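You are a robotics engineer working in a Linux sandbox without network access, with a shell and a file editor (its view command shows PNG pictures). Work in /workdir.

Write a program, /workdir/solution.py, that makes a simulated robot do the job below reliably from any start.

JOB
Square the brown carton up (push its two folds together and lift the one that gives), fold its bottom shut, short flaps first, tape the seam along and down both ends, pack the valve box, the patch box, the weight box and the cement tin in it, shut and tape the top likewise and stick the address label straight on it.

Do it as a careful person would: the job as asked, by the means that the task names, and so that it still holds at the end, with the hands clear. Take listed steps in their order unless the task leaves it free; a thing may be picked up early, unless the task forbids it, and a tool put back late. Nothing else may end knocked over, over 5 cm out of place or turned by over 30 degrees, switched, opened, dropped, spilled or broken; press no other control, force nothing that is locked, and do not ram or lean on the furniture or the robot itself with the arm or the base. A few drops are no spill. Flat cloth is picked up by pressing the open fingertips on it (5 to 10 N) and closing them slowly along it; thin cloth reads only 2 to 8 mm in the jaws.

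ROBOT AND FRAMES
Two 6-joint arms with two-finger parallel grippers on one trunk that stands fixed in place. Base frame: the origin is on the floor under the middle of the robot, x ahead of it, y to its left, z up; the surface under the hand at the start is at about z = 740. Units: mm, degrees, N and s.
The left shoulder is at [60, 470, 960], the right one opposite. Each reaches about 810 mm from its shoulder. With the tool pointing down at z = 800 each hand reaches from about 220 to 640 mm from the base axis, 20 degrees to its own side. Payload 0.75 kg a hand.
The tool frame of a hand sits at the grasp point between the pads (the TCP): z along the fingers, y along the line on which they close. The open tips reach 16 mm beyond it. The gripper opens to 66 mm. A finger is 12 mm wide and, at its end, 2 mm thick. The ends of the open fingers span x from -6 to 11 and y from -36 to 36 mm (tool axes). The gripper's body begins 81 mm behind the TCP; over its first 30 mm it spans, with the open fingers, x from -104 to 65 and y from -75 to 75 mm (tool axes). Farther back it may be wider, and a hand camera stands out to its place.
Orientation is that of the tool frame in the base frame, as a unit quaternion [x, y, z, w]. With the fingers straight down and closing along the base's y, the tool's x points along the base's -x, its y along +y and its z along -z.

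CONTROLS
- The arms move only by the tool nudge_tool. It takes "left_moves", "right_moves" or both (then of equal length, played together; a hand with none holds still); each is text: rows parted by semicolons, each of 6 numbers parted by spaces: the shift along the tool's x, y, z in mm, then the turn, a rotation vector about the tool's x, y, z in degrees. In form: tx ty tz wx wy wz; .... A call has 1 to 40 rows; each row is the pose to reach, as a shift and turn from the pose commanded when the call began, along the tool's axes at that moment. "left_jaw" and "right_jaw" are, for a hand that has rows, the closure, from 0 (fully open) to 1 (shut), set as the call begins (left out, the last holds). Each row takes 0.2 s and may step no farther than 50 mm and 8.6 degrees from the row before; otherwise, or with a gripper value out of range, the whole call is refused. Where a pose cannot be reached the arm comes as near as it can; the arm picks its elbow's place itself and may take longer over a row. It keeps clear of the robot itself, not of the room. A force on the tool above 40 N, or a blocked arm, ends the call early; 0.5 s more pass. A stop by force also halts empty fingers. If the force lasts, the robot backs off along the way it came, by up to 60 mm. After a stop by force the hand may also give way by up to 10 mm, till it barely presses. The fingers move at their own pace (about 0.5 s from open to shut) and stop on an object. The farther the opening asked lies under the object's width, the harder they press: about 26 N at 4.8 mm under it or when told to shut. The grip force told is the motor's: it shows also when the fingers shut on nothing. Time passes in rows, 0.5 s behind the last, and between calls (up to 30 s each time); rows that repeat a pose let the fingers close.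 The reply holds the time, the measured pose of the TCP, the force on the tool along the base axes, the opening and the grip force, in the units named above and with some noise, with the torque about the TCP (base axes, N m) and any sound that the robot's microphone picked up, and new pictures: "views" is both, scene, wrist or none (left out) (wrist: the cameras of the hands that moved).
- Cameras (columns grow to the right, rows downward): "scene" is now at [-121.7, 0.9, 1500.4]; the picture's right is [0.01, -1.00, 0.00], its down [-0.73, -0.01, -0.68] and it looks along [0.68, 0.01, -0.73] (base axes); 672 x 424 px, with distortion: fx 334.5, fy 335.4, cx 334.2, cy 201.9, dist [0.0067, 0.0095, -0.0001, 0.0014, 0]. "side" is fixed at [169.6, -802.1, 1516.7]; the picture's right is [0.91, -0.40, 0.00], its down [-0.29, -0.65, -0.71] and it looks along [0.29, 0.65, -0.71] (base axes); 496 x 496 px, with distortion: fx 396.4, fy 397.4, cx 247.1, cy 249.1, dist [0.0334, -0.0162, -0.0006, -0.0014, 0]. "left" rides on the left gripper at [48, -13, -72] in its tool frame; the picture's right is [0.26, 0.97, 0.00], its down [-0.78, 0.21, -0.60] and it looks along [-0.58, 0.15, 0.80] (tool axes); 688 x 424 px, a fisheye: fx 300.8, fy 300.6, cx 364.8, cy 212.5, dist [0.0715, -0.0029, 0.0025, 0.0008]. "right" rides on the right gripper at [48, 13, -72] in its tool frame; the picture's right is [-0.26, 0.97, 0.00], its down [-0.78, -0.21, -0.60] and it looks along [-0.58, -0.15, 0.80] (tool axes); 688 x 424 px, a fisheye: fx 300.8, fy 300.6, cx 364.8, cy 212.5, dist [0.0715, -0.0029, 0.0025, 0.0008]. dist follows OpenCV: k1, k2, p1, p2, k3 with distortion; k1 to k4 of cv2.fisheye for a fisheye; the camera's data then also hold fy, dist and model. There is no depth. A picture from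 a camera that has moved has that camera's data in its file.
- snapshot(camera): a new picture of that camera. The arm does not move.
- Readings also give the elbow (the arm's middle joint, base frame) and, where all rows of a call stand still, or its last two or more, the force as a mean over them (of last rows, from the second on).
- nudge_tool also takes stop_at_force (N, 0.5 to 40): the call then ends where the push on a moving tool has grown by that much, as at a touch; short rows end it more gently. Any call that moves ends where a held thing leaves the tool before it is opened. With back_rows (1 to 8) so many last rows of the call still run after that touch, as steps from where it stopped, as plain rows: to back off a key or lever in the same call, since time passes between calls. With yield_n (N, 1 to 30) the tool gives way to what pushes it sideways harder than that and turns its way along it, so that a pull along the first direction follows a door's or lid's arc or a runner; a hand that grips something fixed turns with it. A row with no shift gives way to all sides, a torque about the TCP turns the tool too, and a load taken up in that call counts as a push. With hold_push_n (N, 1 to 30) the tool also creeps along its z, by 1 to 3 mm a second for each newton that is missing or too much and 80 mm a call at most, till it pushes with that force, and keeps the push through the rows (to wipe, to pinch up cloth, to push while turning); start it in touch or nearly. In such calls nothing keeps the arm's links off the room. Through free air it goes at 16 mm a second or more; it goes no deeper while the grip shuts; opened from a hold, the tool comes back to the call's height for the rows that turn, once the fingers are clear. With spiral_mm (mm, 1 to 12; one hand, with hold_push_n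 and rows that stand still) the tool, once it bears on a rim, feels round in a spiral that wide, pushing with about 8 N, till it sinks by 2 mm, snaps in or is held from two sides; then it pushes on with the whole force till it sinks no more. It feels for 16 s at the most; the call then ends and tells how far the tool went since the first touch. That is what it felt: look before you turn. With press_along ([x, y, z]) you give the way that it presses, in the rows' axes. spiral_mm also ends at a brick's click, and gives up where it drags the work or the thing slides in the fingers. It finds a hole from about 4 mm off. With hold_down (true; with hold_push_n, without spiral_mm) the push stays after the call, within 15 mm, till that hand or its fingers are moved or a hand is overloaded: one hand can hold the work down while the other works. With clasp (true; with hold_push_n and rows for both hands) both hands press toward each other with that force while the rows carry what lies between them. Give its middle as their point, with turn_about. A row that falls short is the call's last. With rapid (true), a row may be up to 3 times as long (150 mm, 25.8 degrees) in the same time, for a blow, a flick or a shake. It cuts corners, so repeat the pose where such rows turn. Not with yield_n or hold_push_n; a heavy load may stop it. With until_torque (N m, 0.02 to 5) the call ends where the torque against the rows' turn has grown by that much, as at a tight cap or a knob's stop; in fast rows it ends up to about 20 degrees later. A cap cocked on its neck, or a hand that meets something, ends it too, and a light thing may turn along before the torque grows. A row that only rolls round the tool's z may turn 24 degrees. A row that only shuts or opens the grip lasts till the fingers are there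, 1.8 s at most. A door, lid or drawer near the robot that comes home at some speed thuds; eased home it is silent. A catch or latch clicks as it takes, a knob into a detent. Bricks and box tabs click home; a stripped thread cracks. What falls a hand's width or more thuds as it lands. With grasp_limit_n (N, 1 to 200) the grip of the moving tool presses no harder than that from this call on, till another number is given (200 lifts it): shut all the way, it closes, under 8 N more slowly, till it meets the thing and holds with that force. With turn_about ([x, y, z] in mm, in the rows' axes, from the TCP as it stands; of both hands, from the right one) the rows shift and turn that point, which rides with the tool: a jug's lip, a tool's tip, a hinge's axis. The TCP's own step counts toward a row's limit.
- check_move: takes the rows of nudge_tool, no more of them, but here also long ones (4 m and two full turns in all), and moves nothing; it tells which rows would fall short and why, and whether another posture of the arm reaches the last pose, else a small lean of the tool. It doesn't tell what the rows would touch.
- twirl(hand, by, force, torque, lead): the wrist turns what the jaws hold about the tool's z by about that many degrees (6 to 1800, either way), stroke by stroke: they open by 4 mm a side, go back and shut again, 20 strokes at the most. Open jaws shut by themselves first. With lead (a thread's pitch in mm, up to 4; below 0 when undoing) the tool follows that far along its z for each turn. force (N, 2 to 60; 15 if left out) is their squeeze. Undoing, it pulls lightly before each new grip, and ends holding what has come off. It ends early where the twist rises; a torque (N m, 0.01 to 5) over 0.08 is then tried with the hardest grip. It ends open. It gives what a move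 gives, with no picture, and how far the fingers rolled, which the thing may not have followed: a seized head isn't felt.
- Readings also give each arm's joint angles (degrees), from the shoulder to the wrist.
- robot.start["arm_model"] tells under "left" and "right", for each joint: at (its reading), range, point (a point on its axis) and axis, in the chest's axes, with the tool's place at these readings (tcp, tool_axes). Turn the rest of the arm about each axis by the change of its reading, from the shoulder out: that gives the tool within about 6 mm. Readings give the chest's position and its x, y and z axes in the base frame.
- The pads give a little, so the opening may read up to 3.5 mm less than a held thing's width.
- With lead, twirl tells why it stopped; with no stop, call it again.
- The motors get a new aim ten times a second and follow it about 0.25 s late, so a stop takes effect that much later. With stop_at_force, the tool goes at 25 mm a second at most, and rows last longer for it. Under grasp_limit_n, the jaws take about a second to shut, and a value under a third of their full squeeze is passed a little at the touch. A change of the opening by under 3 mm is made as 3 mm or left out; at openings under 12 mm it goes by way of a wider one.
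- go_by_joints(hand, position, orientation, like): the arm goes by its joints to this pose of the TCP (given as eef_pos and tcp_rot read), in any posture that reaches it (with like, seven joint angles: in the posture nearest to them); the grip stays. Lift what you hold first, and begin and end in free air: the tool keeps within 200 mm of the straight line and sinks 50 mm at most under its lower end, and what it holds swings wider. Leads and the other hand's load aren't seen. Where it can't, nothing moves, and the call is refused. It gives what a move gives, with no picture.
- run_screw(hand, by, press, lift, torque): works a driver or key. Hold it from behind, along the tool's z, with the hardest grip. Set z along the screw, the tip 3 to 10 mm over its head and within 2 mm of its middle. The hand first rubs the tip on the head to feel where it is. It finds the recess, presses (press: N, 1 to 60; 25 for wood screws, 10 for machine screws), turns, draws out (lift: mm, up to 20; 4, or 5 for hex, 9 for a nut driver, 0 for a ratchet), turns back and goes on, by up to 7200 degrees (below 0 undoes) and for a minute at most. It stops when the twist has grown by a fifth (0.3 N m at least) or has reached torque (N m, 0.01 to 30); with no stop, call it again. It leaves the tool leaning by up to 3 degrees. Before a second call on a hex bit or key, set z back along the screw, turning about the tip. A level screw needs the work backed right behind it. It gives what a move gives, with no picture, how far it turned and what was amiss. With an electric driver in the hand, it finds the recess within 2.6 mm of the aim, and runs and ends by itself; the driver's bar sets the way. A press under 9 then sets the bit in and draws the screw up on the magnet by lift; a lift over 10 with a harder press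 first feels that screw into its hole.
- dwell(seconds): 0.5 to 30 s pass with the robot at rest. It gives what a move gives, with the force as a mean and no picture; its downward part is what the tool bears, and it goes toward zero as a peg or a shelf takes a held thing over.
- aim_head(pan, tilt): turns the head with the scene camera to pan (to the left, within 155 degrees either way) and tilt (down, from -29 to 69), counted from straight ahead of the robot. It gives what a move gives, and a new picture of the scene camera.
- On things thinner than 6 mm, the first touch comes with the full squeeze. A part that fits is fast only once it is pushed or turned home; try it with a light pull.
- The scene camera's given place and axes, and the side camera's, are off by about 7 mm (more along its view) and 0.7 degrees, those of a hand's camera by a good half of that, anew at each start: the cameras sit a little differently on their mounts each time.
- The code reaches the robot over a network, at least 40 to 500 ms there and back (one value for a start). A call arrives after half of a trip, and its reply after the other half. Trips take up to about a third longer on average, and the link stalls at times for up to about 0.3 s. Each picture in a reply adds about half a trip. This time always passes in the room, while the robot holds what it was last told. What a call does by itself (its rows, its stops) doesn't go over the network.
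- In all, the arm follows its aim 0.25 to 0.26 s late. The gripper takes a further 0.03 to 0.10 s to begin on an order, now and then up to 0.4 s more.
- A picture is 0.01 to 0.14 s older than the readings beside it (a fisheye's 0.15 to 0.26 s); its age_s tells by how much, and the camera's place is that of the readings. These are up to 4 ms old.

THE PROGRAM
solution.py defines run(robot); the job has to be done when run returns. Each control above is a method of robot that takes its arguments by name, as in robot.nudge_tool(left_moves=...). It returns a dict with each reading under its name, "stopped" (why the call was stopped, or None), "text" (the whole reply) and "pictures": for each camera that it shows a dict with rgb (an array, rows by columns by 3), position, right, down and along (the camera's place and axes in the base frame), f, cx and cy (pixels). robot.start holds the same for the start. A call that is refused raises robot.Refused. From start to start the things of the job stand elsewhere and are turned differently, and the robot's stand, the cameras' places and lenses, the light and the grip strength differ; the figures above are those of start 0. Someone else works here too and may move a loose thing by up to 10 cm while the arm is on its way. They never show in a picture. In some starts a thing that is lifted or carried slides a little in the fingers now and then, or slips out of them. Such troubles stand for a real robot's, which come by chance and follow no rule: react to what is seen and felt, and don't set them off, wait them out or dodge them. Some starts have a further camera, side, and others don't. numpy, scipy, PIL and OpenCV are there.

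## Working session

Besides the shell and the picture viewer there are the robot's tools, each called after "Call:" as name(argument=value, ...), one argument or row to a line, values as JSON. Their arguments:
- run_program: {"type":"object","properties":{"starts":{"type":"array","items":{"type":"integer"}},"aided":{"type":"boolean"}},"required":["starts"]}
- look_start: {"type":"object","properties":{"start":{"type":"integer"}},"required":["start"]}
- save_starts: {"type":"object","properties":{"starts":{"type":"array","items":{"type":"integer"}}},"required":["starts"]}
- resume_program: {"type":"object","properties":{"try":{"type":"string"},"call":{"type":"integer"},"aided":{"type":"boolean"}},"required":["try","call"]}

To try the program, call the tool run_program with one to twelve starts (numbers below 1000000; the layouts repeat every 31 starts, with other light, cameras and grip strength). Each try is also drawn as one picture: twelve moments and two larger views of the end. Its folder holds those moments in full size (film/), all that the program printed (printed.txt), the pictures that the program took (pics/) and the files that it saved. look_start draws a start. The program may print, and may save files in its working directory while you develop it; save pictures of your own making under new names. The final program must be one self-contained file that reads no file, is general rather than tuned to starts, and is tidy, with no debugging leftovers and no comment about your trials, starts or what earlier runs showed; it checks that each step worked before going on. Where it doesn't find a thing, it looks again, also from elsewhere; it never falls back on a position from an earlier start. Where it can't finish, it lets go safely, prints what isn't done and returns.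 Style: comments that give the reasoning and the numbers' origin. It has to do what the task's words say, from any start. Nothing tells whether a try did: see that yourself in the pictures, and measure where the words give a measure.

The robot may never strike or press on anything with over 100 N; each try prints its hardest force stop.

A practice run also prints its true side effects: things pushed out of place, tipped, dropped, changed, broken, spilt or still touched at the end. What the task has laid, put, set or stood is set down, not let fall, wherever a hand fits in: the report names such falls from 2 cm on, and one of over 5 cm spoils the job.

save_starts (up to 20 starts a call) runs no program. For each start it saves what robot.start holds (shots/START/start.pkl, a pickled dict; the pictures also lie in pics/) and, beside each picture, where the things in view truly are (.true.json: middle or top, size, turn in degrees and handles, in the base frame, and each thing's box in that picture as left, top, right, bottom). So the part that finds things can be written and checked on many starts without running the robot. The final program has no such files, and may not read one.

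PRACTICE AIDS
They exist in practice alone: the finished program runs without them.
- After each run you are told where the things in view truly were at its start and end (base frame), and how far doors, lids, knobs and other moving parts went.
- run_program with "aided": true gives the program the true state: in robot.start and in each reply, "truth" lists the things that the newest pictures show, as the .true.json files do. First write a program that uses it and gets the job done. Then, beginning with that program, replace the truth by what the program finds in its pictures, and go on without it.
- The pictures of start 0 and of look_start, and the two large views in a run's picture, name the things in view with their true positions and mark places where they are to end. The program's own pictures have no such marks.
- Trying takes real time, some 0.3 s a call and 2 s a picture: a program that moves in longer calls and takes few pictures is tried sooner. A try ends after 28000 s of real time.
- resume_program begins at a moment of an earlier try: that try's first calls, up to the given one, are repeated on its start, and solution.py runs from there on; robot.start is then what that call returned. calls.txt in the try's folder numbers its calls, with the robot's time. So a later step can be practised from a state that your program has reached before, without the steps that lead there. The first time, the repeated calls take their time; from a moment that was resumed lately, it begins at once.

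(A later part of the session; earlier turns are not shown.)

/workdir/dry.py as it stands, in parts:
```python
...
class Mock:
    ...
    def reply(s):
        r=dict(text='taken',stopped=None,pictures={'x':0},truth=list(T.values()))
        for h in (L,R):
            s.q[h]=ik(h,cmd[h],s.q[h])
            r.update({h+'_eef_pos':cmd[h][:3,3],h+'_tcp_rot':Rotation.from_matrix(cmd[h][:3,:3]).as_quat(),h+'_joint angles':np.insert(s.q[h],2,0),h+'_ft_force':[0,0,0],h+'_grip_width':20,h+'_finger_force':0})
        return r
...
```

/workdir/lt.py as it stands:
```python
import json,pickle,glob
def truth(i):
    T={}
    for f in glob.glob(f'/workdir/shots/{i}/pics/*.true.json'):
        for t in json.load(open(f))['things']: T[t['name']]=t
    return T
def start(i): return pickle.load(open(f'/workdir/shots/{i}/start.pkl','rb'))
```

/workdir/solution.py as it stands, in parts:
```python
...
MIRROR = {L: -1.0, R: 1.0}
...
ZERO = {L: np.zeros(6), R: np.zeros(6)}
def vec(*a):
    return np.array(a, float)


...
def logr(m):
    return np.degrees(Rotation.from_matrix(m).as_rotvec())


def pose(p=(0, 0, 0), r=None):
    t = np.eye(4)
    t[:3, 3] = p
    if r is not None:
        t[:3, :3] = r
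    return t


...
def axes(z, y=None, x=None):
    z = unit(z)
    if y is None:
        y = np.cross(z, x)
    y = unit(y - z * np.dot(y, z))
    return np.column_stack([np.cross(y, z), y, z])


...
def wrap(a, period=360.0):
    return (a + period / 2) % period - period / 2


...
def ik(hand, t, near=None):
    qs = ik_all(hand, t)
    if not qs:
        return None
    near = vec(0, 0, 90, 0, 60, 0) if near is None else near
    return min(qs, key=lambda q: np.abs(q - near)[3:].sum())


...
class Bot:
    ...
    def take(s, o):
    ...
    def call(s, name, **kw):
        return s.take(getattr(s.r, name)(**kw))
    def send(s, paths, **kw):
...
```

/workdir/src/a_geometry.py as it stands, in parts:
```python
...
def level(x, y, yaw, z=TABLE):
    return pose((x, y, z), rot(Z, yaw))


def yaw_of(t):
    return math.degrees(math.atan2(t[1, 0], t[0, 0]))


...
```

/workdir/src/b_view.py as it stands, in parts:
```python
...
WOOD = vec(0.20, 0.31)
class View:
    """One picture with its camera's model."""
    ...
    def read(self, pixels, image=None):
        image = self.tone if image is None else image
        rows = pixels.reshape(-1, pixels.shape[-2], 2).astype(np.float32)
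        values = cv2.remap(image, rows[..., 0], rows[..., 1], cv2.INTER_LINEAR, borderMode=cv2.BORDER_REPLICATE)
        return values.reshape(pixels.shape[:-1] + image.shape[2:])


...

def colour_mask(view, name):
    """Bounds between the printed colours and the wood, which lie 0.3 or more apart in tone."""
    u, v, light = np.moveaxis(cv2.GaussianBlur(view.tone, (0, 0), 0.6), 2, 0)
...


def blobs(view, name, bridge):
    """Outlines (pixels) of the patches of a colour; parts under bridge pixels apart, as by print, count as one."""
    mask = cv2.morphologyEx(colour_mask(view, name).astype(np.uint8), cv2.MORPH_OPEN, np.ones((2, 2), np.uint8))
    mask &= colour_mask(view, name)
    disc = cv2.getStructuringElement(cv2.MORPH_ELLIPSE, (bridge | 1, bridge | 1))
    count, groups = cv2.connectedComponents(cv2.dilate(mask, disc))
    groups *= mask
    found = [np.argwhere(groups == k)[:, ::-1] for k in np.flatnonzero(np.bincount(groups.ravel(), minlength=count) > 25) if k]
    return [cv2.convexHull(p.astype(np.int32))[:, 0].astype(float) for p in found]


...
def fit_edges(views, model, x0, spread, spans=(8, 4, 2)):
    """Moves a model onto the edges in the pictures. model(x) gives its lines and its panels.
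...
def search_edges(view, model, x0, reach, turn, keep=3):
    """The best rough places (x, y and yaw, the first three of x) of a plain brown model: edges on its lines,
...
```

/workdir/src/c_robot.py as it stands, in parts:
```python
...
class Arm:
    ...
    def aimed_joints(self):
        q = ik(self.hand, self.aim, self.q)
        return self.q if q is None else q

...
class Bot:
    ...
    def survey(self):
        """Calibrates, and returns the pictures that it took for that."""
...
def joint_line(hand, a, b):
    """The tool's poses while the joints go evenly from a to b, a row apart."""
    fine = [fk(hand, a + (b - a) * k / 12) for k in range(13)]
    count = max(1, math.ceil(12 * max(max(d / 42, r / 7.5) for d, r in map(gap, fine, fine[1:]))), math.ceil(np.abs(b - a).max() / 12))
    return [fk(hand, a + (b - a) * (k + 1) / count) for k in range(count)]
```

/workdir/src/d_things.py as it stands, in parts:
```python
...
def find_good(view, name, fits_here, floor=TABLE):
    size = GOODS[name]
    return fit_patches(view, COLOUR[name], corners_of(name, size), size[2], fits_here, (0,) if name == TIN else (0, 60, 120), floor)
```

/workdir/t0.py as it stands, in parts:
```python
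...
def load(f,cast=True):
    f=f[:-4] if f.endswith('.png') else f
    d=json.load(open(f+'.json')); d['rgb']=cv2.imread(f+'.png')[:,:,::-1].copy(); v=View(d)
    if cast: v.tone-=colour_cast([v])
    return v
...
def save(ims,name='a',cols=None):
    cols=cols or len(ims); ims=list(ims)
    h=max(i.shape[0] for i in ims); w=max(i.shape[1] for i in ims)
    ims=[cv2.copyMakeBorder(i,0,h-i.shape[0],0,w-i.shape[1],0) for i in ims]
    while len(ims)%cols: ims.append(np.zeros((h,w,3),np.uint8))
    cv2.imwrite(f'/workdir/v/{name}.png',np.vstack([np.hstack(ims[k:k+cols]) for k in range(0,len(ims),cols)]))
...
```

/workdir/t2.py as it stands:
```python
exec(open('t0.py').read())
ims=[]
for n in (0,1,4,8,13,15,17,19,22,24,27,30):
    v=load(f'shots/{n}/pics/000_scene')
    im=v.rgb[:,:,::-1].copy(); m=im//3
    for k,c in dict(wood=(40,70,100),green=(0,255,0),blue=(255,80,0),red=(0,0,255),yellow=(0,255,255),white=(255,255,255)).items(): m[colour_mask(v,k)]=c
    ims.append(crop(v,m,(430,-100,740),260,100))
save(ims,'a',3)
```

View /workdir/v/a.png

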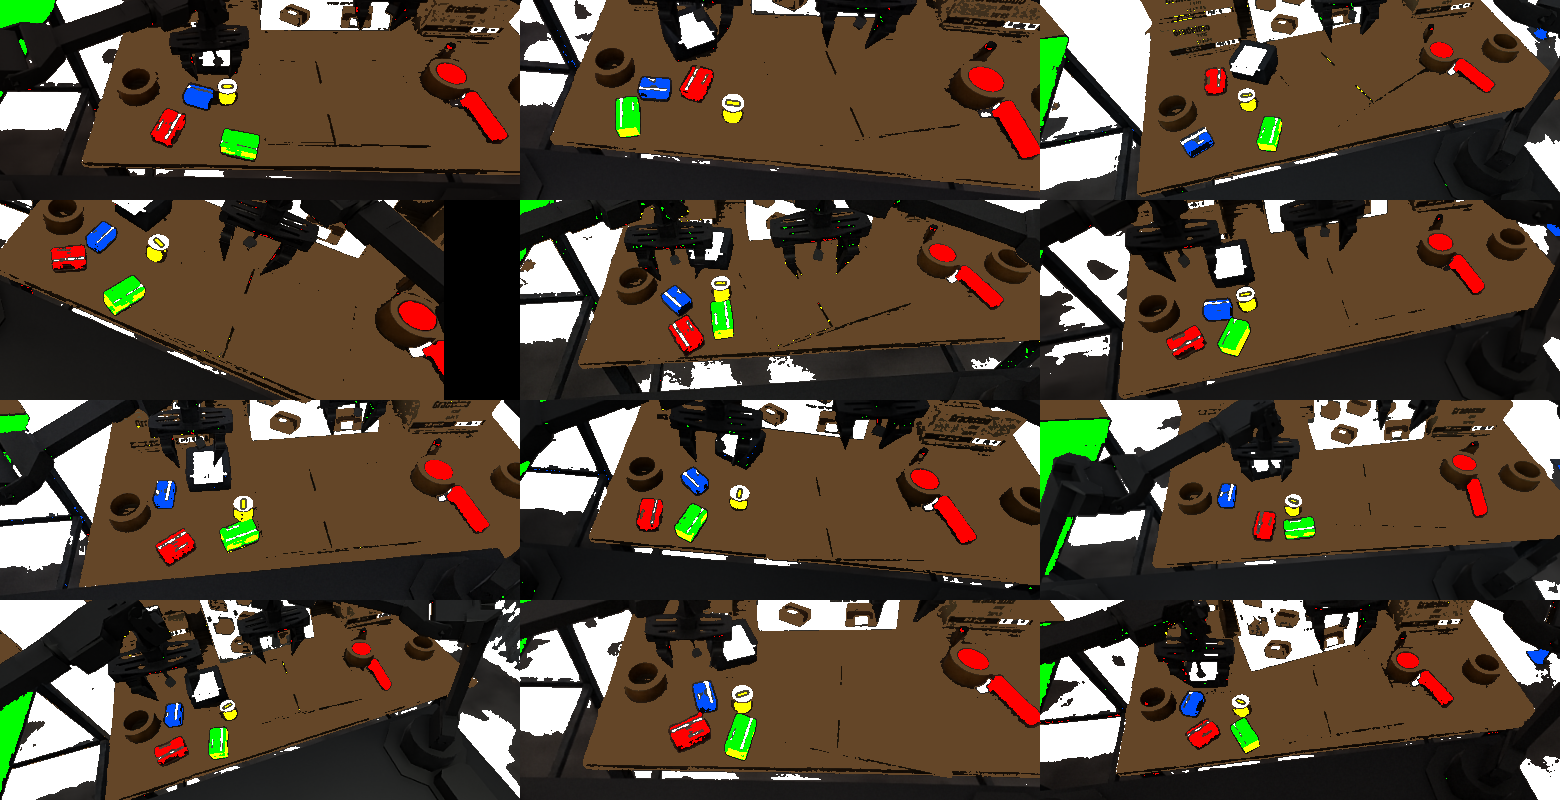

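```bash
cd /workdir && ls src
python3 - <<'EOF'
s=open('/workdir/src/b_view.py').read()
a=s.index('def colour_mask'); b=s.index('def blobs')
s=s[:a]+'''def colour_mask(view, name):
    """Bounds between the printed colours and the wood, which lie 0.3 or more apart in tone."""
    u, v, light = np.moveaxis(cv2.GaussianBlur(view.tone, (0, 0), 0.6), 2, 0)
    yellow = (v > 0.62) & (u < 0.04 + 0.25 * v) & (u > -0.1)
    white = (light > 0.1) & (np.abs(u) < 0.13) & (v < 0.16) & (v > -0.2)
    return {"green": (u < -0.15) & (v > -0.02) & (light > -1.6),
            "blue": (v < -0.2) & (u < -0.08) & (light > -1.6),
            "red": (u > 0.36) & (v < 0.02 + 0.45 * u - 0.1 * u * u),
            "yellow": yellow, "white": white, "tin": yellow | white,
            "wood": (np.abs(u - WOOD[0]) < 0.12) & (np.abs(v - WOOD[1]) < 0.17) & (light > -1.1)}[name]


'''+s[b:]
open('/workdir/src/b_view.py','w').write(s)
EOF
cat > t3.py <<'EOF'
exec(open('t0.py').read())
# survey pictures of run 038 with their calibration
for r in ('038_start8','038_start3'):
    shots,x,T=pickle.load(open(f'runs/{r}/shots.pkl','rb'))
    print(r,[ (k,type(v).__name__) for k,v in shots[0][1].items()]); break
EOF
python3 t3.py; ls runs/038_start8/pics | head -40 | tr '\n' ' '
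```

```text
a_geometry.py
b_view.py
c_robot.py
d_things.py
038_start8 [('rgb', 'ndarray'), ('pose', 'ndarray'), ('f', 'ndarray'), ('c', 'ndarray'), ('k', 'ndarray'), ('fisheye', 'bool')]
000_left.json 000_left.png 000_right.json 000_right.png 000_scene.json 000_scene.png 000_side.json 000_side.png 003_left.json 003_left.png 003_right.json 003_right.png 004_left.json 004_left.png 004_right.json 004_right.png 006_scene.json 006_scene.png 008_scene.json 008_scene.png 009_left.json 009_left.png 009_right.json 009_right.png 010_left.json 010_left.png 010_right.json 010_right.png 012_left.json 012_left.png 012_right.json 012_right.png 013_left.json 013_left.png 013_right.json 013_right.png 015_left.json 015_left.png 015_right.json 015_right.png 
```

```bash
cd /workdir && cat > devtail.py <<'EOF'


# ======== development harness (not part of the final program)
import base64, pickle, time, traceback, zlib
np.set_printoptions(precision=1, suppress=True, linewidth=220)
LOG = open("log.txt", "w")
def log(*a):
    print("#%d" % Spy.n, *a, file=LOG); LOG.flush()
class Spy:
    n = 0; T = {}
    def __init__(s, robot):
        s.r = robot; s.start = robot.start; s.Refused = robot.Refused; s.note(robot.start)
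    def note(s, o):
        if o.get("pictures") and "truth" in o:
            Spy.T = {t["name"] + ("2" if t["name"] == "spare tape roll" and t["centre"][1] < -100 else ""): t for t in o["truth"]}
            pickle.dump(Spy.T, open("truth%03d.pkl" % Spy.n, "wb"))
    def __getattr__(s, name):
        def f(**k):
            try: o = getattr(s.r, name)(**k)
            except s.r.Refused as e:
                log("REFUSED", name, str(e)[:200]); raise
            Spy.n += 1; s.note(o)
            extra = [l for l in o["text"].split("\n") if not l.startswith(("t:", "left_", "right_", "chest", "head", "left joints", "right joints", "taken", "stop", "picture", "scene", "left:", "right:"))]
            if extra or o.get("stopped"): log(name, str(o.get("stopped") or "")[:160], " | ".join(extra)[:200])
            return o
        return f
def freeze(o):
    if isinstance(o, (Spy, View)): return None
    if isinstance(o, dict): return {k: freeze(v) for k, v in o.items() if k != "reply"}
    if type(o) in (list, tuple): return type(o)(freeze(v) for v in o)
    if type(o).__name__ in globals() and hasattr(o, "__dict__"): return {"__class__": type(o).__name__, **freeze(vars(o))}
    return o
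def thaw(o):
    if isinstance(o, dict):
        d = {k: thaw(v) for k, v in o.items() if k != "__class__"}
        if "__class__" not in o: return d
        c = globals()[o["__class__"]]; x = c.__new__(c); vars(x).update(d); return x
    if type(o) in (list, tuple): return type(o)(thaw(v) for v in o)
    return o
def truth_carton(T):
    th = None
    for n, s in (("left", 1), ("right", 1), ("back", -1)):
        t = T.get("brown carton %s wall" % n)
        if t: th = t["now"] if s > 0 else 180 - t["now"]
    if th is None: th = 90
    c, s = cos(th), sin(th)
    v = vec(-c, s, 0); n = vec(s, c, 0)
    mid = {"front": -85 * v - 1.75 * Y, "back": 85 * v + 1.75 * Y, "left": 120 * X + 1.75 * n, "right": -120 * X - 1.75 * n}
    a, b = [], []
    for k, m in mid.items():
        t = T.get("brown carton" if k == "front" else "brown carton %s wall" % k)
        if t: a.append(m); b.append(t["centre"])
        for e, sg in (("top", 1), ("bottom", -1)):
            t = T.get("brown carton %s %s flap" % (k, e))
            if t: a.append(m + sg * Z * (51 if k in ("front", "back") else 47)); b.append(t["pivot"])
    if len(a) < 3: return None, th
    a, b = np.array(a), np.array(b, float)
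    r = Rotation.align_vectors(b - b.mean(0), a - a.mean(0))[0].as_matrix()
    return pose(b.mean(0) - r @ a.mean(0), r), th
def carton_words():
    T = Spy.T; K, th = truth_carton(T)
    if K is None: return "no carton in truth"
    fl = " ".join("%s%s=%d" % (k[0] if k != "back" else "k", e[0], T["brown carton %s %s flap" % (k, e)]["now"]) for e in ("bottom", "top") for k in ("left", "right", "front", "back") if "brown carton %s %s flap" % (k, e) in T)
    return "K %s yaw %.1f l_z %.2f h_z %.2f th %.0f %s" % (K[:3, 3], wrap(yaw_of(K) - 90, 180), K[2, 0], K[2, 2], th, fl)
def rep(tag="", hands=(L, R)):
    for h in hands:
        a = JOB.bot.arm[h]
        log(tag, h[0], "at", a.pose[:3, 3], "err", a.pose[:3, 3] - a.aim[:3, 3], logr(a.pose[:3, :3] @ a.aim[:3, :3].T), "F", a.force, "w", a.width)
def kt(tag=""):
    JOB.bot.call("snapshot", camera="scene"); log(tag, carton_words())
_see = Bot.see
def see(self, camera="scene"):
    v = _see(self, camera)
    pickle.dump((v.pose, self.casts[camera], {h: a.pose for h, a in self.arm.items()}), open("view%03d_%s.pkl" % (Spy.n, camera), "wb"))
    return v
Bot.see = see
_print = print
def print(*a, **k):
    if "file" not in k: log("PRINT", *a)
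    _print(*a, **k)
def run(robot):
    global JOB
    spy = Spy(robot); first = 0
    if RESUME:
        first, Spy.n, zero, state = pickle.loads(zlib.decompress(base64.b64decode(RESUME)))
        ZERO.update(zero); JOB = thaw(state); JOB.bot.robot = spy; JOB.bot.take(robot.start)
    else:
        JOB = Job(spy)
    steps = JOB.steps()
    names = [s.__name__ for _, s in steps]
    for k in range(first, len(steps)):
        if k >= STOP: break
        t0 = time.process_time()
        try:
            steps[k][1]()
        except Exception as e:
            log("FAILED", k, names[k], repr(e), [(f.name, f.lineno) for f in traceback.extract_tb(e.__traceback__)][1:])
            _print("FAILED", k, names[k], repr(e)[:200])
            if isinstance(e, Trouble) and LETGO: JOB.let_go()
            return
        log("=== done", k, names[k], "cpu %.0f" % (time.process_time() - t0), "t", JOB.bot.reply.get("t"))
        pickle.dump((k + 1, Spy.n, dict(ZERO), freeze(JOB)), open("stage%02d.pkl" % (k + 1), "wb"))
    if "experiment" in globals():
        try: experiment(JOB)
        except Exception as e:
            log("FAILED experiment", repr(e), [(f.name, f.lineno) for f in traceback.extract_tb(e.__traceback__)][1:])
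        pickle.dump((min(STOP, len(steps)), Spy.n, dict(ZERO), freeze(JOB)), open("stage99.pkl", "wb"))
EOF
cat > build.py <<'EOF'
# build.py final | build.py dev [stop=K] [from=RUN[_start]:STAGE] [exp=file] [letgo=1]
import sys,glob,pickle,base64,zlib,re
src=''.join(open(f).read() for f in sorted(glob.glob('/workdir/src/*.py')))
opt=dict(a.split('=') for a in sys.argv[2:])
if sys.argv[1]=='final':
    # lines that end in "# dev" are logging for development only
    src=''.join(l for l in src.splitlines(True) if not l.rstrip().endswith('# dev'))
else:
    res=None
    if 'from' in opt:
        r,k=opt['from'].split(':'); d=glob.glob('/workdir/runs/%s*'%r); assert len(d)==1,d
        b=open('%s/stage%02d.pkl'%(d[0],int(k)),'rb').read(); res=base64.b64encode(zlib.compress(b))
        print('resume try',d[0].split('/')[-1],'call',pickle.loads(b)[1])
    src+=open('/workdir/devtail.py').read()+'RESUME = %r\nSTOP = %s\nLETGO = %s\n'%(res,opt.get('stop',99),opt.get('letgo',0))
    if 'exp' in opt: src+=open(opt['exp']).read()
open('/workdir/solution.py','w').write(src); compile(src,'solution.py','exec'); print(len(src.splitlines()),'lines')
EOF
cat > src/f_job.py <<'EOF'


# High up and out to the side: clear of the head camera's view, and with room to turn the wrist over.
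HOME = {hand: pose((320, -410 * m, 1030), axes(-Z, Y)) for hand, m in MIRROR.items()}


class Job:
    def __init__(self, robot):
        self.bot = Bot(robot)

    def steps(self):
        return [("look round", self.look_round)]

    def look_round(self):
        bot = self.bot
        views = bot.survey()
        bot.send({hand: joint_line(hand, arm.aimed_joints(), ik(hand, HOME[hand], arm.q)) for hand, arm in bot.arm.items()})
        views.append(bot.see())
        log(bot.errors, bot.casts)  # dev
        pickle.dump(([{k: v for k, v in vars(w).items() if k != "tone"} for w in views], bot.casts, Spy.T), open("survey.pkl", "wb"))  # dev
EOF
python3 build.py dev
```

```text
970 lines
```

Call:
run_program(
  starts=[0,4,13,22,24],
  aided=true,
)

```text
start 0: the program ran to its end; ended at 59 s after 30 calls; force stops 0; side effects: none; picture: runs/066_start0/film.png
truly, at the start (base frame, mm): brown carton middle [440.0, -215.0, 742.0], turned -90.0 degrees; valve box middle [290.0, -31.0, 761.0], turned -102.0 degrees; brown carton inside top [395.0, -215.0, 828.0], turned -90.0 degrees; patch box middle [338.0, 147.0, 756.0], turned -21.0 degrees; weight box middle [435.0, 77.0, 757.0], turned 72.0 degrees; cement tin middle [445.0, 0.0, 766.0], turned -90.0 degrees; address label middle [555.0, 30.0, 815.0], turned -90.0 degrees; brown carton back wall middle [440.0, -385.0, 752.0], turned to 178.0 degrees (shut 90.0, open 0.0); brown carton back top flap middle [534.0, -385.0, 752.0], turned to 0.0 degrees (shut 90.0, open 0.0); brown carton right wall middle [440.0, -420.0, 745.0], turned to 2.0 degrees (shut 90.0, open 0.0); brown carton right top flap middle [530.0, -420.0, 745.0], turned to -0.0 degrees (shut 90.0, open 0.0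); brown carton back bottom flap middle [346.0, -385.0, 752.0], turned to 0.0 degrees (shut 90.0, open 0.0); brown carton front top flap middle [534.0, -215.0, 742.0], turned to 0.0 degrees (shut 90.0, open 0.0); brown carton right bottom flap middle [350.0, -420.0, 745.0], turned to -0.0 degrees (shut 90.0, open 0.0); brown carton left wall middle [440.0, -180.0, 749.0], turned to 2.0 degrees (shut 90.0, open 0.0); brown carton left top flap middle [530.0, -180.0, 749.0], turned to 0.0 degrees (shut 90.0, open 0.0)
truly, at the end (base frame, mm): brown carton middle [440.0, -215.0, 742.0], turned -90.0 degrees; valve box middle [290.0, -31.0, 761.0], turned -102.0 degrees; brown carton inside top [395.0, -215.0, 828.0], turned -90.0 degrees; patch box middle [338.0, 147.0, 756.0], turned -21.0 degrees; weight box middle [435.0, 77.0, 757.0], turned 72.0 degrees; cement tin middle [445.0, 0.0, 766.0], turned -90.0 degrees; address label middle [555.0, 30.0, 815.0], turned -90.0 degrees; brown carton back bottom flap middle [346.0, -385.0, 752.0], turned to 0.0 degrees (shut 90.0, open 0.0); brown carton right bottom flap middle [350.0, -420.0, 745.0], turned to -0.0 degrees (shut 90.0, open 0.0); brown carton back wall middle [440.0, -385.0, 752.0], turned to 178.0 degrees (shut 90.0, open 0.0); brown carton right wall middle [440.0, -420.0, 745.0], turned to 2.0 degrees (shut 90.0, open 0.0); brown carton front bottom flap middle [346.0, -215.0, 742.0], turned to 0.0 degrees (shut 90.0, open 0.0); spare tape roll middle [470.0, 250.0, 764.0], turned -90.0 degrees; brown carton back top flap middle [534.0, -385.0, 752.0], turned to 0.0 degrees (shut 90.0, open 0.0); brown carton right top flap middle [530.0, -420.0, 745.0], turned to -0.0 degrees (shut 90.0, open 0.0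); brown carton left bottom flap middle [350.0, -180.0, 749.0], turned to 0.0 degrees (shut 90.0, open 0.0)
truly, parts that move: brown carton back wall turns from 90 (shut) to 0 (open) degrees: 178 at the start, 178 to 178 on the way, 178 at the end; brown carton back top flap turns from 90 (shut) to 0 (open) degrees: 0 at the start, 0 to 0 on the way, 0 at the end; brown carton right wall turns from 90 (shut) to 0 (open) degrees: 2 at the start, 2 to 2 on the way, 2 at the end; brown carton right top flap turns from 90 (shut) to 0 (open) degrees: -0 at the start, -0 to -0 on the way, -0 at the end; brown carton back bottom flap turns from 90 (shut) to 0 (open) degrees: 0 at the start, 0 to 0 on the way, 0 at the end; brown carton front top flap turns from 90 (shut) to 0 (open) degrees: 0 at the start, 0 to 0 on the way, 0 at the end; brown carton right bottom flap turns from 90 (shut) to 0 (open) degrees: -0 at the start, -0 to -0 on the way, -0 at the end; brown carton left wall turns from 90 (shut) to 0 (open) degrees: 2 at the start, 2 to 2 on the way, 2 at the end

start 4: the program ran to its end; ended at 72 s after 30 calls; force stops 0; side effects: none; picture: runs/066_start4/film.png
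truly, at the start (base frame, mm): brown carton middle [471.0, -230.0, 742.0], turned -68.0 degrees; valve box middle [324.0, -5.0, 761.0], turned -23.0 degrees; brown carton inside top [430.0, -247.0, 828.0], turned -68.0 degrees; patch box middle [563.0, 131.0, 756.0], turned -5.0 degrees; weight box middle [349.0, 192.0, 757.0], turned 113.0 degrees; cement tin middle [453.0, 40.0, 766.0], turned 85.0 degrees; address label middle [570.0, 14.0, 815.0], turned -121.0 degrees; brown carton left bottom flap middle [375.0, -231.0, 749.0], turned to 0.0 degrees (shut 90.0, open 0.0); brown carton front bottom flap middle [384.0, -265.0, 742.0], turned to 0.0 degrees (shut 90.0, open 0.0); brown carton left wall middle [458.0, -198.0, 749.0], turned to 2.0 degrees (shut 90.0, open 0.0); brown carton left top flap middle [542.0, -164.0, 749.0], turned to 0.0 degrees (shut 90.0, open 0.0); brown carton front top flap middle [558.0, -195.0, 742.0], turned to 0.0 degrees (shut 90.0, open 0.0); brown carton back bottom flap middle [448.0, -423.0, 752.0], turned to 0.0 degrees (shut 90.0, open 0.0); brown carton back wall middle [535.0, -388.0, 752.0], turned to 178.0 degrees (shut 90.0, open 0.0); label feeder middle [592.0, 1.0, 777.0], turned -121.0 degrees; brown carton back top flap middle [622.0, -353.0, 752.0], turned to 0.0 degrees (shut 90.0, open 0.0)
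truly, at the end (base frame, mm): brown carton middle [471.0, -230.0, 742.0], turned -68.0 degrees; valve box middle [324.0, -5.0, 761.0], turned -23.0 degrees; brown carton inside top [430.0, -247.0, 828.0], turned -68.0 degrees; patch box middle [563.0, 131.0, 756.0], turned -5.0 degrees; weight box middle [349.0, 192.0, 757.0], turned 113.0 degrees; cement tin middle [453.0, 40.0, 766.0], turned 85.0 degrees; address label middle [570.0, 14.0, 815.0], turned -121.0 degrees; brown carton back bottom flap middle [448.0, -423.0, 752.0], turned to 0.0 degrees (shut 90.0, open 0.0); brown carton front bottom flap middle [384.0, -265.0, 742.0], turned to 0.0 degrees (shut 90.0, open 0.0); brown carton left bottom flap middle [375.0, -231.0, 749.0], turned to 0.0 degrees (shut 90.0, open 0.0); spare tape roll middle [470.0, 250.0, 764.0], turned -90.0 degrees; brown carton back wall middle [535.0, -388.0, 752.0], turned to 178.0 degrees (shut 90.0, open 0.0); red tape gun middle [449.0, -626.0, 769.0], turned 19.0 degrees; brown carton left wall middle [458.0, -198.0, 749.0], turned to 2.0 degrees (shut 90.0, open 0.0); brown carton back top flap middle [622.0, -353.0, 752.0], turned to 0.0 degrees (shut 90.0, open 0.0); brown carton front top flap middle [558.0, -195.0, 742.0], turned to 0.0 degrees (shut 90.0, open 0.0)
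truly, parts that move: brown carton left bottom flap turns from 90 (shut) to 0 (open) degrees: 0 at the start, 0 to 0 on the way, 0 at the end; brown carton front bottom flap turns from 90 (shut) to 0 (open) degrees: 0 at the start, 0 to 0 on the way, 0 at the end; brown carton left wall turns from 90 (shut) to 0 (open) degrees: 2 at the start, 2 to 2 on the way, 2 at the end; brown carton left top flap turns from 90 (shut) to 0 (open) degrees: 0 at the start, 0 to 0 on the way, 0 at the end; brown carton front top flap turns from 90 (shut) to 0 (open) degrees: 0 at the start, 0 to 0 on the way, 0 at the end; brown carton back bottom flap turns from 90 (shut) to 0 (open) degrees: 0 at the start, 0 to 0 on the way, 0 at the end; brown carton back wall turns from 90 (shut) to 0 (open) degrees: 178 at the start, 178 to 178 on the way, 178 at the end; brown carton back top flap turns from 90 (shut) to 0 (open) degrees: 0 at the start, 0 to 0 on the way, 0 at the end

start 13: the program ran to its end; ended at 73 s after 30 calls; force stops 0; side effects: none; picture: runs/066_start13/film.png
truly, at the start (base frame, mm): brown carton middle [464.0, -140.0, 742.0], turned -74.0 degrees; valve box middle [385.0, 56.0, 761.0], turned 6.0 degrees; brown carton inside top [421.0, -152.0, 828.0], turned -74.0 degrees; patch box middle [348.0, 145.0, 756.0], turned -147.0 degrees; weight box middle [456.0, 179.0, 757.0], turned -136.0 degrees; cement tin middle [481.0, 59.0, 766.0], turned -95.0 degrees; address label middle [607.0, 96.0, 815.0], turned -101.0 degrees; brown carton left bottom flap middle [368.0, -131.0, 749.0], turned to 0.0 degrees (shut 90.0, open 0.0); brown carton front bottom flap middle [374.0, -166.0, 742.0], turned to 0.0 degrees (shut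 90.0, open 0.0); spare tape roll middle [520.0, 300.0, 764.0], turned -90.0 degrees; brown carton left wall middle [455.0, -107.0, 749.0], turned to 2.0 degrees (shut 90.0, open 0.0); label feeder middle [632.0, 91.0, 777.0], turned -101.0 degrees; brown carton left top flap middle [542.0, -83.0, 749.0], turned to 0.0 degrees (shut 90.0, open 0.0); brown carton back bottom flap middle [419.0, -329.0, 752.0], turned to 0.0 degrees (shut 90.0, open 0.0); brown carton front top flap middle [555.0, -115.0, 742.0], turned to 0.0 degrees (shut 90.0, open 0.0); brown carton back wall middle [510.0, -304.0, 752.0], turned to 178.0 degrees (shut 90.0, open 0.0)
truly, at the end (base frame, mm): brown carton middle [464.0, -140.0, 742.0], turned -74.0 degrees; valve box middle [385.0, 56.0, 761.0], turned 6.0 degrees; brown carton inside top [421.0, -152.0, 828.0], turned -74.0 degrees; patch box middle [348.0, 145.0, 756.0], turned -147.0 degrees; weight box middle [456.0, 179.0, 757.0], turned -136.0 degrees; cement tin middle [481.0, 59.0, 766.0], turned -95.0 degrees; address label middle [607.0, 96.0, 815.0], turned -101.0 degrees; brown carton back bottom flap middle [419.0, -329.0, 752.0], turned to 0.0 degrees (shut 90.0, open 0.0); brown carton back wall middle [510.0, -304.0, 752.0], turned to 178.0 degrees (shut 90.0, open 0.0); spare tape roll middle [520.0, 300.0, 764.0], turned -90.0 degrees; brown carton front bottom flap middle [374.0, -166.0, 742.0], turned to 0.0 degrees (shut 90.0, open 0.0); red tape gun middle [519.0, -612.0, 769.0], turned 17.0 degrees; brown carton left bottom flap middle [368.0, -131.0, 749.0], turned to 0.0 degrees (shut 90.0, open 0.0); brown carton back top flap middle [600.0, -279.0, 752.0], turned to 0.0 degrees (shut 90.0, open 0.0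); brown carton left wall middle [455.0, -107.0, 749.0], turned to 2.0 degrees (shut 90.0, open 0.0)
truly, parts that move: brown carton left bottom flap turns from 90 (shut) to 0 (open) degrees: 0 at the start, 0 to 0 on the way, 0 at the end; brown carton front bottom flap turns from 90 (shut) to 0 (open) degrees: 0 at the start, 0 to 0 on the way, 0 at the end; brown carton left wall turns from 90 (shut) to 0 (open) degrees: 2 at the start, 2 to 2 on the way, 2 at the end; brown carton left top flap turns from 90 (shut) to 0 (open) degrees: 0 at the start, 0 to 0 on the way, 0 at the end; brown carton back bottom flap turns from 90 (shut) to 0 (open) degrees: 0 at the start, 0 to 0 on the way, 0 at the end; brown carton front top flap turns from 90 (shut) to 0 (open) degrees: 0 at the start, 0 to 0 on the way, 0 at the end; brown carton back wall turns from 90 (shut) to 0 (open) degrees: 178 at the start, 178 to 178 on the way, 178 at the end; brown carton back top flap turns from 90 (shut) to 0 (open) degrees: 0 at the start, 0 to 0 on the way, 0 at the end

start 22: the program ran to its end; ended at 76 s after 30 calls; force stops 0; side effects: none; picture: runs/066_start22/film.png
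truly, at the start (base frame, mm): brown carton middle [467.0, -269.0, 742.0], turned -97.0 degrees; valve box middle [318.0, -77.0, 761.0], turned -86.0 degrees; brown carton inside top [422.0, -263.0, 828.0], turned -97.0 degrees; patch box middle [342.0, 25.0, 756.0], turned 169.0 degrees; weight box middle [467.0, 140.0, 757.0], turned -9.0 degrees; cement tin middle [402.0, -68.0, 766.0], turned -125.0 degrees; address label middle [572.0, 12.0, 815.0], turned -78.0 degrees; label feeder middle [597.0, 18.0, 777.0], turned -78.0 degrees; brown carton left bottom flap middle [382.0, -222.0, 749.0], turned to 0.0 degrees (shut 90.0, open 0.0); brown carton front bottom flap middle [374.0, -257.0, 742.0], turned to 0.0 degrees (shut 90.0, open 0.0); brown carton left wall middle [471.0, -234.0, 749.0], turned to 2.0 degrees (shut 90.0, open 0.0); brown carton back bottom flap middle [352.0, -425.0, 752.0], turned to 0.0 degrees (shut 90.0, open 0.0); spare tape roll middle [470.0, 250.0, 764.0], turned -90.0 degrees; brown carton back wall middle [445.0, -437.0, 752.0], turned to 178.0 degrees (shut 90.0, open 0.0); brown carton left top flap middle [560.0, -245.0, 749.0], turned to 0.0 degrees (shut 90.0, open 0.0); brown carton front top flap middle [560.0, -281.0, 742.0], turned to 0.0 degrees (shut 90.0, open 0.0)
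truly, at the end (base frame, mm): valve box middle [318.0, -77.0, 761.0], turned -86.0 degrees; brown carton inside top [422.0, -263.0, 828.0], turned -97.0 degrees; patch box middle [342.0, 25.0, 756.0], turned 169.0 degrees; weight box middle [467.0, 140.0, 757.0], turned -9.0 degrees; cement tin middle [402.0, -68.0, 766.0], turned -125.0 degrees; address label middle [572.0, 12.0, 815.0], turned -78.0 degrees; brown carton back bottom flap middle [352.0, -425.0, 752.0], turned to 0.0 degrees (shut 90.0, open 0.0); brown carton back wall middle [445.0, -437.0, 752.0], turned to 178.0 degrees (shut 90.0, open 0.0); brown carton front bottom flap middle [374.0, -257.0, 742.0], turned to 0.0 degrees (shut 90.0, open 0.0); spare tape roll middle [470.0, 250.0, 764.0], turned -90.0 degrees; brown carton left bottom flap middle [382.0, -222.0, 749.0], turned to 0.0 degrees (shut 90.0, open 0.0); brown carton back top flap middle [538.0, -449.0, 752.0], turned to 0.0 degrees (shut 90.0, open 0.0); brown carton left wall middle [471.0, -234.0, 749.0], turned to 2.0 degrees (shut 90.0, open 0.0); red tape gun middle [474.0, -649.0, 769.0], turned -13.0 degrees; brown carton front top flap middle [560.0, -281.0, 742.0], turned to 0.0 degrees (shut 90.0, open 0.0); brown carton left top flap middle [560.0, -245.0, 749.0], turned to 0.0 degrees (shut 90.0, open 0.0)
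truly, parts that move: brown carton left bottom flap turns from 90 (shut) to 0 (open) degrees: 0 at the start, 0 to 0 on the way, 0 at the end; brown carton front bottom flap turns from 90 (shut) to 0 (open) degrees: 0 at the start, 0 to 0 on the way, 0 at the end; brown carton left wall turns from 90 (shut) to 0 (open) degrees: 2 at the start, 2 to 2 on the way, 2 at the end; brown carton back bottom flap turns from 90 (shut) to 0 (open) degrees: 0 at the start, 0 to 0 on the way, 0 at the end; brown carton back wall turns from 90 (shut) to 0 (open) degrees: 178 at the start, 178 to 178 on the way, 178 at the end; brown carton left top flap turns from 90 (shut) to 0 (open) degrees: 0 at the start, 0 to 0 on the way, 0 at the end; brown carton front top flap turns from 90 (shut) to 0 (open) degrees: 0 at the start, 0 to 0 on the way, 0 at the end; brown carton back top flap turns from 90 (shut) to 0 (open) degrees: 0 at the start, 0 to 0 on the way, 0 at the end

start 24: the program ran to its end; ended at 61 s after 30 calls; force stops 0; side effects: none; picture: runs/066_start24/film.png
truly, at the start (base frame, mm): valve box middle [314.0, 68.0, 761.0], turned -11.0 degrees; brown carton inside top [436.0, -171.0, 828.0], turned -94.0 degrees; patch box middle [338.0, 211.0, 756.0], turned -79.0 degrees; weight box middle [474.0, 192.0, 757.0], turned -9.0 degrees; cement tin middle [423.0, 14.0, 766.0], turned 105.0 degrees; address label middle [513.0, 69.0, 815.0], turned -88.0 degrees; brown carton left bottom flap middle [393.0, -133.0, 749.0], turned to 0.0 degrees (shut 90.0, open 0.0); brown carton front bottom flap middle [386.0, -167.0, 742.0], turned to 0.0 degrees (shut 90.0, open 0.0); brown carton left wall middle [483.0, -140.0, 749.0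], turned to 2.0 degrees (shut 90.0, open 0.0); brown carton back bottom flap middle [374.0, -337.0, 752.0], turned to 0.0 degrees (shut 90.0, open 0.0); brown carton right bottom flap middle [375.0, -372.0, 745.0], turned to -0.0 degrees (shut 90.0, open 0.0); brown carton back wall middle [467.0, -344.0, 752.0], turned to 178.0 degrees (shut 90.0, open 0.0); brown carton left top flap middle [572.0, -146.0, 749.0], turned to 0.0 degrees (shut 90.0, open 0.0); label feeder middle [539.0, 70.0, 777.0], turned -88.0 degrees; brown carton front top flap middle [574.0, -182.0, 742.0], turned to 0.0 degrees (shut 90.0, open 0.0); brown carton right wall middle [464.0, -379.0, 745.0], turned to 2.0 degrees (shut 90.0, open 0.0)
truly, at the end (base frame, mm): brown carton middle [480.0, -175.0, 742.0], turned -94.0 degrees; valve box middle [314.0, 68.0, 761.0], turned -11.0 degrees; brown carton inside top [436.0, -171.0, 828.0], turned -94.0 degrees; patch box middle [338.0, 211.0, 756.0], turned -79.0 degrees; weight box middle [474.0, 192.0, 757.0], turned -9.0 degrees; cement tin middle [423.0, 14.0, 766.0], turned 105.0 degrees; address label middle [513.0, 69.0, 815.0], turned -88.0 degrees; brown carton back bottom flap middle [374.0, -337.0, 752.0], turned to 0.0 degrees (shut 90.0, open 0.0); brown carton right bottom flap middle [375.0, -372.0, 745.0], turned to -0.0 degrees (shut 90.0, open 0.0); brown carton right wall middle [464.0, -379.0, 745.0], turned to 2.0 degrees (shut 90.0, open 0.0); brown carton back wall middle [467.0, -344.0, 752.0], turned to 178.0 degrees (shut 90.0, open 0.0); spare tape roll middle [470.0, 300.0, 764.0], turned -90.0 degrees; red tape gun middle [479.0, -542.0, 769.0], turned -5.0 degrees; brown carton right top flap middle [554.0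, -386.0, 745.0], turned to -0.0 degrees (shut 90.0, open 0.0); brown carton back top flap middle [561.0, -351.0, 752.0], turned to 0.0 degrees (shut 90.0, open 0.0); brown carton front bottom flap middle [386.0, -167.0, 742.0], turned to 0.0 degrees (shut 90.0, open 0.0)
truly, parts that move: brown carton left bottom flap turns from 90 (shut) to 0 (open) degrees: 0 at the start, 0 to 0 on the way, 0 at the end; brown carton front bottom flap turns from 90 (shut) to 0 (open) degrees: 0 at the start, 0 to 0 on the way, 0 at the end; brown carton left wall turns from 90 (shut) to 0 (open) degrees: 2 at the start, 2 to 2 on the way, 2 at the end; brown carton back bottom flap turns from 90 (shut) to 0 (open) degrees: 0 at the start, 0 to 0 on the way, 0 at the end; brown carton right bottom flap turns from 90 (shut) to 0 (open) degrees: -0 at the start, -0 to -0 on the way, -0 at the end; brown carton back wall turns from 90 (shut) to 0 (open) degrees: 178 at the start, 178 to 178 on the way, 178 at the end; brown carton left top flap turns from 90 (shut) to 0 (open) degrees: 0 at the start, 0 to 0 on the way, 0 at the end; brown carton front top flap turns from 90 (shut) to 0 (open) degrees: 0 at the start, 0 to 0 on the way, 0 at the end
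```

```bash
cd /workdir
for s in 0 4 13 22 24; do cut -c1-250 runs/066_start$s/log.txt; done
cat >> t0.py <<'EOF'
def survey(d):
    vs,casts,T=pickle.load(open(f'/workdir/runs/{d}/survey.pkl','rb')); out=[]
    names=[L,R]*2+['scene']+[L,R]*6+['scene']*9
    for w,name in zip(vs,names):
        v=View.__new__(View); vars(v).update(w); r,g,b=np.moveaxis(np.log(v.rgb.astype(np.float32)+4),2,0)
        v.tone=np.dstack([r-g,g-b,(r+g+b)/3])-casts[name]; v.name=name; out.append(v)
    A={}
    for f in sorted(glob.glob(f'/workdir/runs/{d}/truth*.pkl')): A.update(pickle.load(open(f,'rb')))
    return out,A
def shot(d,n,cam='scene'):
    p,cast,arms=pickle.load(open(f'/workdir/runs/{d}/view{n:03d}_{cam}.pkl','rb'))
    v=load(f'/workdir/runs/{d}/pics/{n:03d}_{cam}',False); v.pose=p; v.tone-=cast; v.arms=arms
    return v
EOF
cat > t3.py <<'EOF'
exec(open('t0.py').read())
ims=[]
for s in (0,4,13,22,24):
    vs,T=survey(f'066_start{s}')
    if s==0: print({k:(t.get('centre'),t.get('size'),t.get('yaw')) for k,t in T.items() if not k.startswith('brown')})
    for name in GOODS:
        t=T[name]; out=[]
        for k in (18-1,2,5,7,9,15):
            v=vs[k]; f=find_good(v,name,lambda p:200<p[0]<660 and -250<p[1]<480)
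            out.append('%s %.1f/%.1f %s %.0f'%(v.name[0],f[0][0],f[1][0] if len(f)>1 else 0,f[0][1][:2,3]-t['centre'][:2],wrap(yaw_of(f[0][1])-t['yaw'],180)*(name!=TIN)) if f else '-')
        print(s,name[:3],' | '.join(out))
    v=vs[-1]; c=search_edges(v,flat_model,(450,-20,0),(140,180),36)
    x,sc=max((fit_edges([v],flat_model,x,(8,8,3),(4,2,2)) for x in c),key=lambda f:f[1]); t=T['brown carton']
    F=level(*t['centre'][:2],t['yaw']+90)@pose((0,121,0)); print('  flat',np.r_[x[:2]-F[:2,3],x[2]-yaw_of(F)],sc)
    ims.append(v.rgb[:,:,::-1])
save(ims[:4],'a',2)
EOF
python3 t3.py
```

```text
#30 [-1.  -0.4  0.1  3.4 -2.1  3.7  1.3 -2.   5.7  0.5  0.3  0.2 -0.2  0.  -0.2 -0.1 -0.6  0.7  0.3  1.8  1.  -0.   0.2  0.1  0.8 -6.2 14.5  0.2 -0.3  0.1] {'left': array([0.1, 0. , 4.6], dtype=float32), 'right': array([0.1, 0. , 4.7], dtype=float32)
#30 === done 0 look_round cpu 25 t None
#30 [-1.1  0.7 -0.6  4.5 -2.5  3.1 -1.7 -0.7  3.2 -0.3  0.   0.  -1.4  0.4  0.3  2.3 -1.5 -0.3 -0.7 -0.4 -7.1 -0.5 -0.2 -0.1  5.8 -4.8  2.8  0.1  0.8  0.8] {'left': array([-0.1, -0.1,  5.1], dtype=float32), 'right': array([-0.1, -0. ,  5.2], dtype=fl
#30 === done 0 look_round cpu 26 t None
#30 [ 0.1  0.   0.1  0.9  0.4  0.3 -0.2  1.1 -3.6 -0.1  0.2  0.1  0.4  0.6 -0.5 -2.1  3.4 -1.5  5.8  1.2 -7.5  0.1 -0.1 -0.2 -5.6  1.3 -4.3  0.7  0.7  0.2] {'left': array([-0. ,  0. ,  4.9], dtype=float32), 'right': array([0. , 0.1, 4.8], dtype=float
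#30 === done 0 look_round cpu 28 t None
#30 [ 0.2  0.4 -0.3 -1.5 -0.4 -2.  -1.3 -6.1 -6.7 -0.3 -0.2 -0.1 -2.   0.   0.1  6.5 -1.5  0.3 -1.7 -4.2 11.5 -0.2  0.2  0.2 -4.6 -6.7  5.1  0.2 -0.4 -0.2] {'left': array([-0. , -0. ,  4.7], dtype=float32), 'right': array([ 0., -0.,  5.], dtype=float
#30 === done 0 look_round cpu 27 t None
#30 [ 1.9  0.2 -0.2 -5.  -0.5  2.7  2.8 -0.5 -0.3 -0.2 -0.  -0.1  0.5  0.1  0.3 -2.1 -0.3 -0.1 -1.  -3.1 -1.4 -0.2 -0.  -0.  -2.9 -4.6  0.1  0.2 -0.2  0.4] {'left': array([-0. , -0. ,  4.9], dtype=float32), 'right': array([-0. , -0. ,  5.1], dtype=fl
#30 === done 0 look_round cpu 25 t None
{'valve box': ([290.0, -31.0, 761.0], [85.0, 48.0, 42.0], -102.0), 'patch box': ([338.0, 147.0, 756.0], [80.0, 52.0, 32.0], -21.0), 'weight box': ([435.0, 77.0, 757.0], [70.0, 45.0, 34.0], 72.0), 'cement tin': ([445.0, 0.0, 766.0], [50.0, 50.0, 52.0], -90.0), 'address label': ([555.0, 30.0, 815.0], [76.0, 114.0, 0.0], -90.0), 'spare tape roll': ([470.0, 250.0, 764.0], [108.0, 108.0, 48.0], -90.0), 'label feeder': ([581.0, 30.0, 777.0], [120.0, 118.0, 75.0], -90.0)}
0 val s 3.7/0.0 [ 7.5 -2.9] 4 | - | - | l 2.5/0.0 [ 8.  -8.2] 1 | - | -
0 pat s 3.9/0.0 [10.3 -0.8] -2 | - | l 1.0/0.0 [ 6.9 -1.6] -0 | - | l 6.4/14.9 [11.5  9.2] -2 | -
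0 wei s 5.0/0.0 [ 7.  -0.3] -6 | - | l 1.6/0.0 [ 7.  -3.5] -0 | l 1.7/0.0 [10.2 -3.7] 3 | l 5.8/14.8 [ 4.  -0.7] 4 | -
0 cem s 1.4/10.0 [ 7. -4.] -0 | l 5.6/0.0 [ 97.8 434.7] 0 | l 8.8/10.4 [ 9.2 68.6] 0 | l 6.2/12.6 [ 8.4 -1.4] -0 | l 1.1/9.6 [ 7.1 -4.5] 0 | l 4.1/7.8 [ 37.1 384.5] 0
  flat [10.9 -3.1 -0.9] 0.7040886669469488
4 val s 5.3/0.0 [11.6 -4.6] 0 | - | - | l 2.5/0.0 [10.3 -2.9] -5 | - | -
4 pat s 5.3/0.0 [ 6.5 -7. ] -1 | l 21.0/0.0 [ 65.8 -91.6] -45 | l 2.1/0.0 [ 7.2 -3.7] -1 | l 12.1/0.0 [ 6.7 -4.3] -5 | l 4.7/0.0 [ 5.9 -1.8] 7 | -
4 wei s 10.4/0.0 [ 9.3 -2.5] -48 | - | l 14.0/19.9 [19.8 -1.7] 18 | - | l 7.1/26.9 [ 0.7 -8.2] -0 | l 14.5/0.0 [24.7 -2.5] -39
4 cem s 1.9/12.2 [ 5.  -5.2] -0 | l 17.5/0.0 [157.   33.4] 0 | l 1.8/6.0 [ 7.7 -3.8] 0 | l 2.3/9.9 [ 9.5 -5.3] 0 | l 1.2/3.8 [ 7.6 -3.7] 0 | l 1.9/4.5 [ 7.8 -3.3] 0
  flat [2.2 1.4 0.1] 0.7264893844334471
13 val s 2.9/0.0 [-6.  -3.8] -2 | - | l 5.2/0.0 [-6.1 -3.6] 0 | l 1.7/0.0 [-4.5 -5.5] -1 | l 6.1/15.7 [-6.  -1.3] 3 | -
13 pat s 4.1/0.0 [-1.3 -2.7] -0 | - | l 0.6/0.0 [-6.3 -2.9] -1 | l 8.3/12.5 [ 12.6 -26.4] 5 | l 6.8/14.8 [  0.3 -12.4] -4 | -
13 wei s 10.0/15.8 [ 7.5 -9.6] -18 | - | l 11.0/18.2 [ -2.1 -15. ] 19 | l 2.4/0.0 [-2.4 -4.1] -3 | l 2.4/0.0 [-5.4 -4.8] -1 | l 17.6/19.4 [ 13.4 -47.4] 87
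13 cem s 9.0/10.0 [-269.5   13.8] -0 | - | l 1.5/7.4 [-6.3 -6.3] -0 | l 3.0/4.7 [-4.  -8.4] -0 | l 1.1/7.1 [-5.7 -5.4] -0 | l 1.2/5.6 [-4.9 -6.1] 0
  flat [ 0.2 -3.2 -1.6] 0.718078779189079
22 val s 4.6/0.0 [7.8 3.3] 6 | - | - | l 4.4/0.0 [  8.4 -10.2] 1 | - | -
22 pat s 6.2/0.0 [7.3 4.8] -5 | - | - | l 2.3/0.0 [5.5 1.3] -3 | - | -
22 wei s 8.3/24.4 [6.3 5.2] 1 | - | l 2.0/0.0 [4.1 4. ] 0 | l 2.1/0.0 [5.2 2.8] -2 | l 2.3/0.0 [3.9 4.1] 1 | l 3.7/0.0 [3.8 3. ] -4
22 cem s 1.8/14.2 [6.4 4.5] -0 | l 10.8/17.0 [ 94.  547.9] -0 | l 8.0/19.1 [ 67.4 201.3] -0 | l 1.9/10.9 [6.6 0. ] -0 | l 7.4/21.7 [ 67.6 200.9] -0 | l 10.7/13.3 [ 72.  190.9] -0
  flat [ 9.5  4.1 -0.8] 0.7165060774704388
24 val s 3.2/0.0 [-0.4  0.9] -2 | - | - | l 1.6/0.0 [ 1.8 -0. ] -3 | - | -
24 pat s 4.8/0.0 [5.5 3.6] -15 | - | l 5.9/15.9 [8.2 2.6] 7 | - | l 1.5/0.0 [0.7 1.6] -0 | -
24 wei s 4.5/0.0 [1.7 2.6] -0 | - | l 2.4/0.0 [-0.3 -0. ] -4 | l 1.8/0.0 [2.3 1. ] -0 | l 2.4/0.0 [1.5 2.1] 1 | l 14.1/0.0 [-1.8 -1.3] -7
24 cem s 2.1/16.8 [-1.1  0.1] 0 | l 22.9/0.0 [243.  -42.1] 0 | l 6.6/10.0 [ 48.4 167.5] 0 | l 1.8/7.2 [ 3.2 -3.2] 0 | l 7.4/8.0 [-97.3 195.2] -0 | l 8.1/12.1 [85.7  9.7] -0
  flat [ 4.9  1.2 -1.3] 0.7281507382416571
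```

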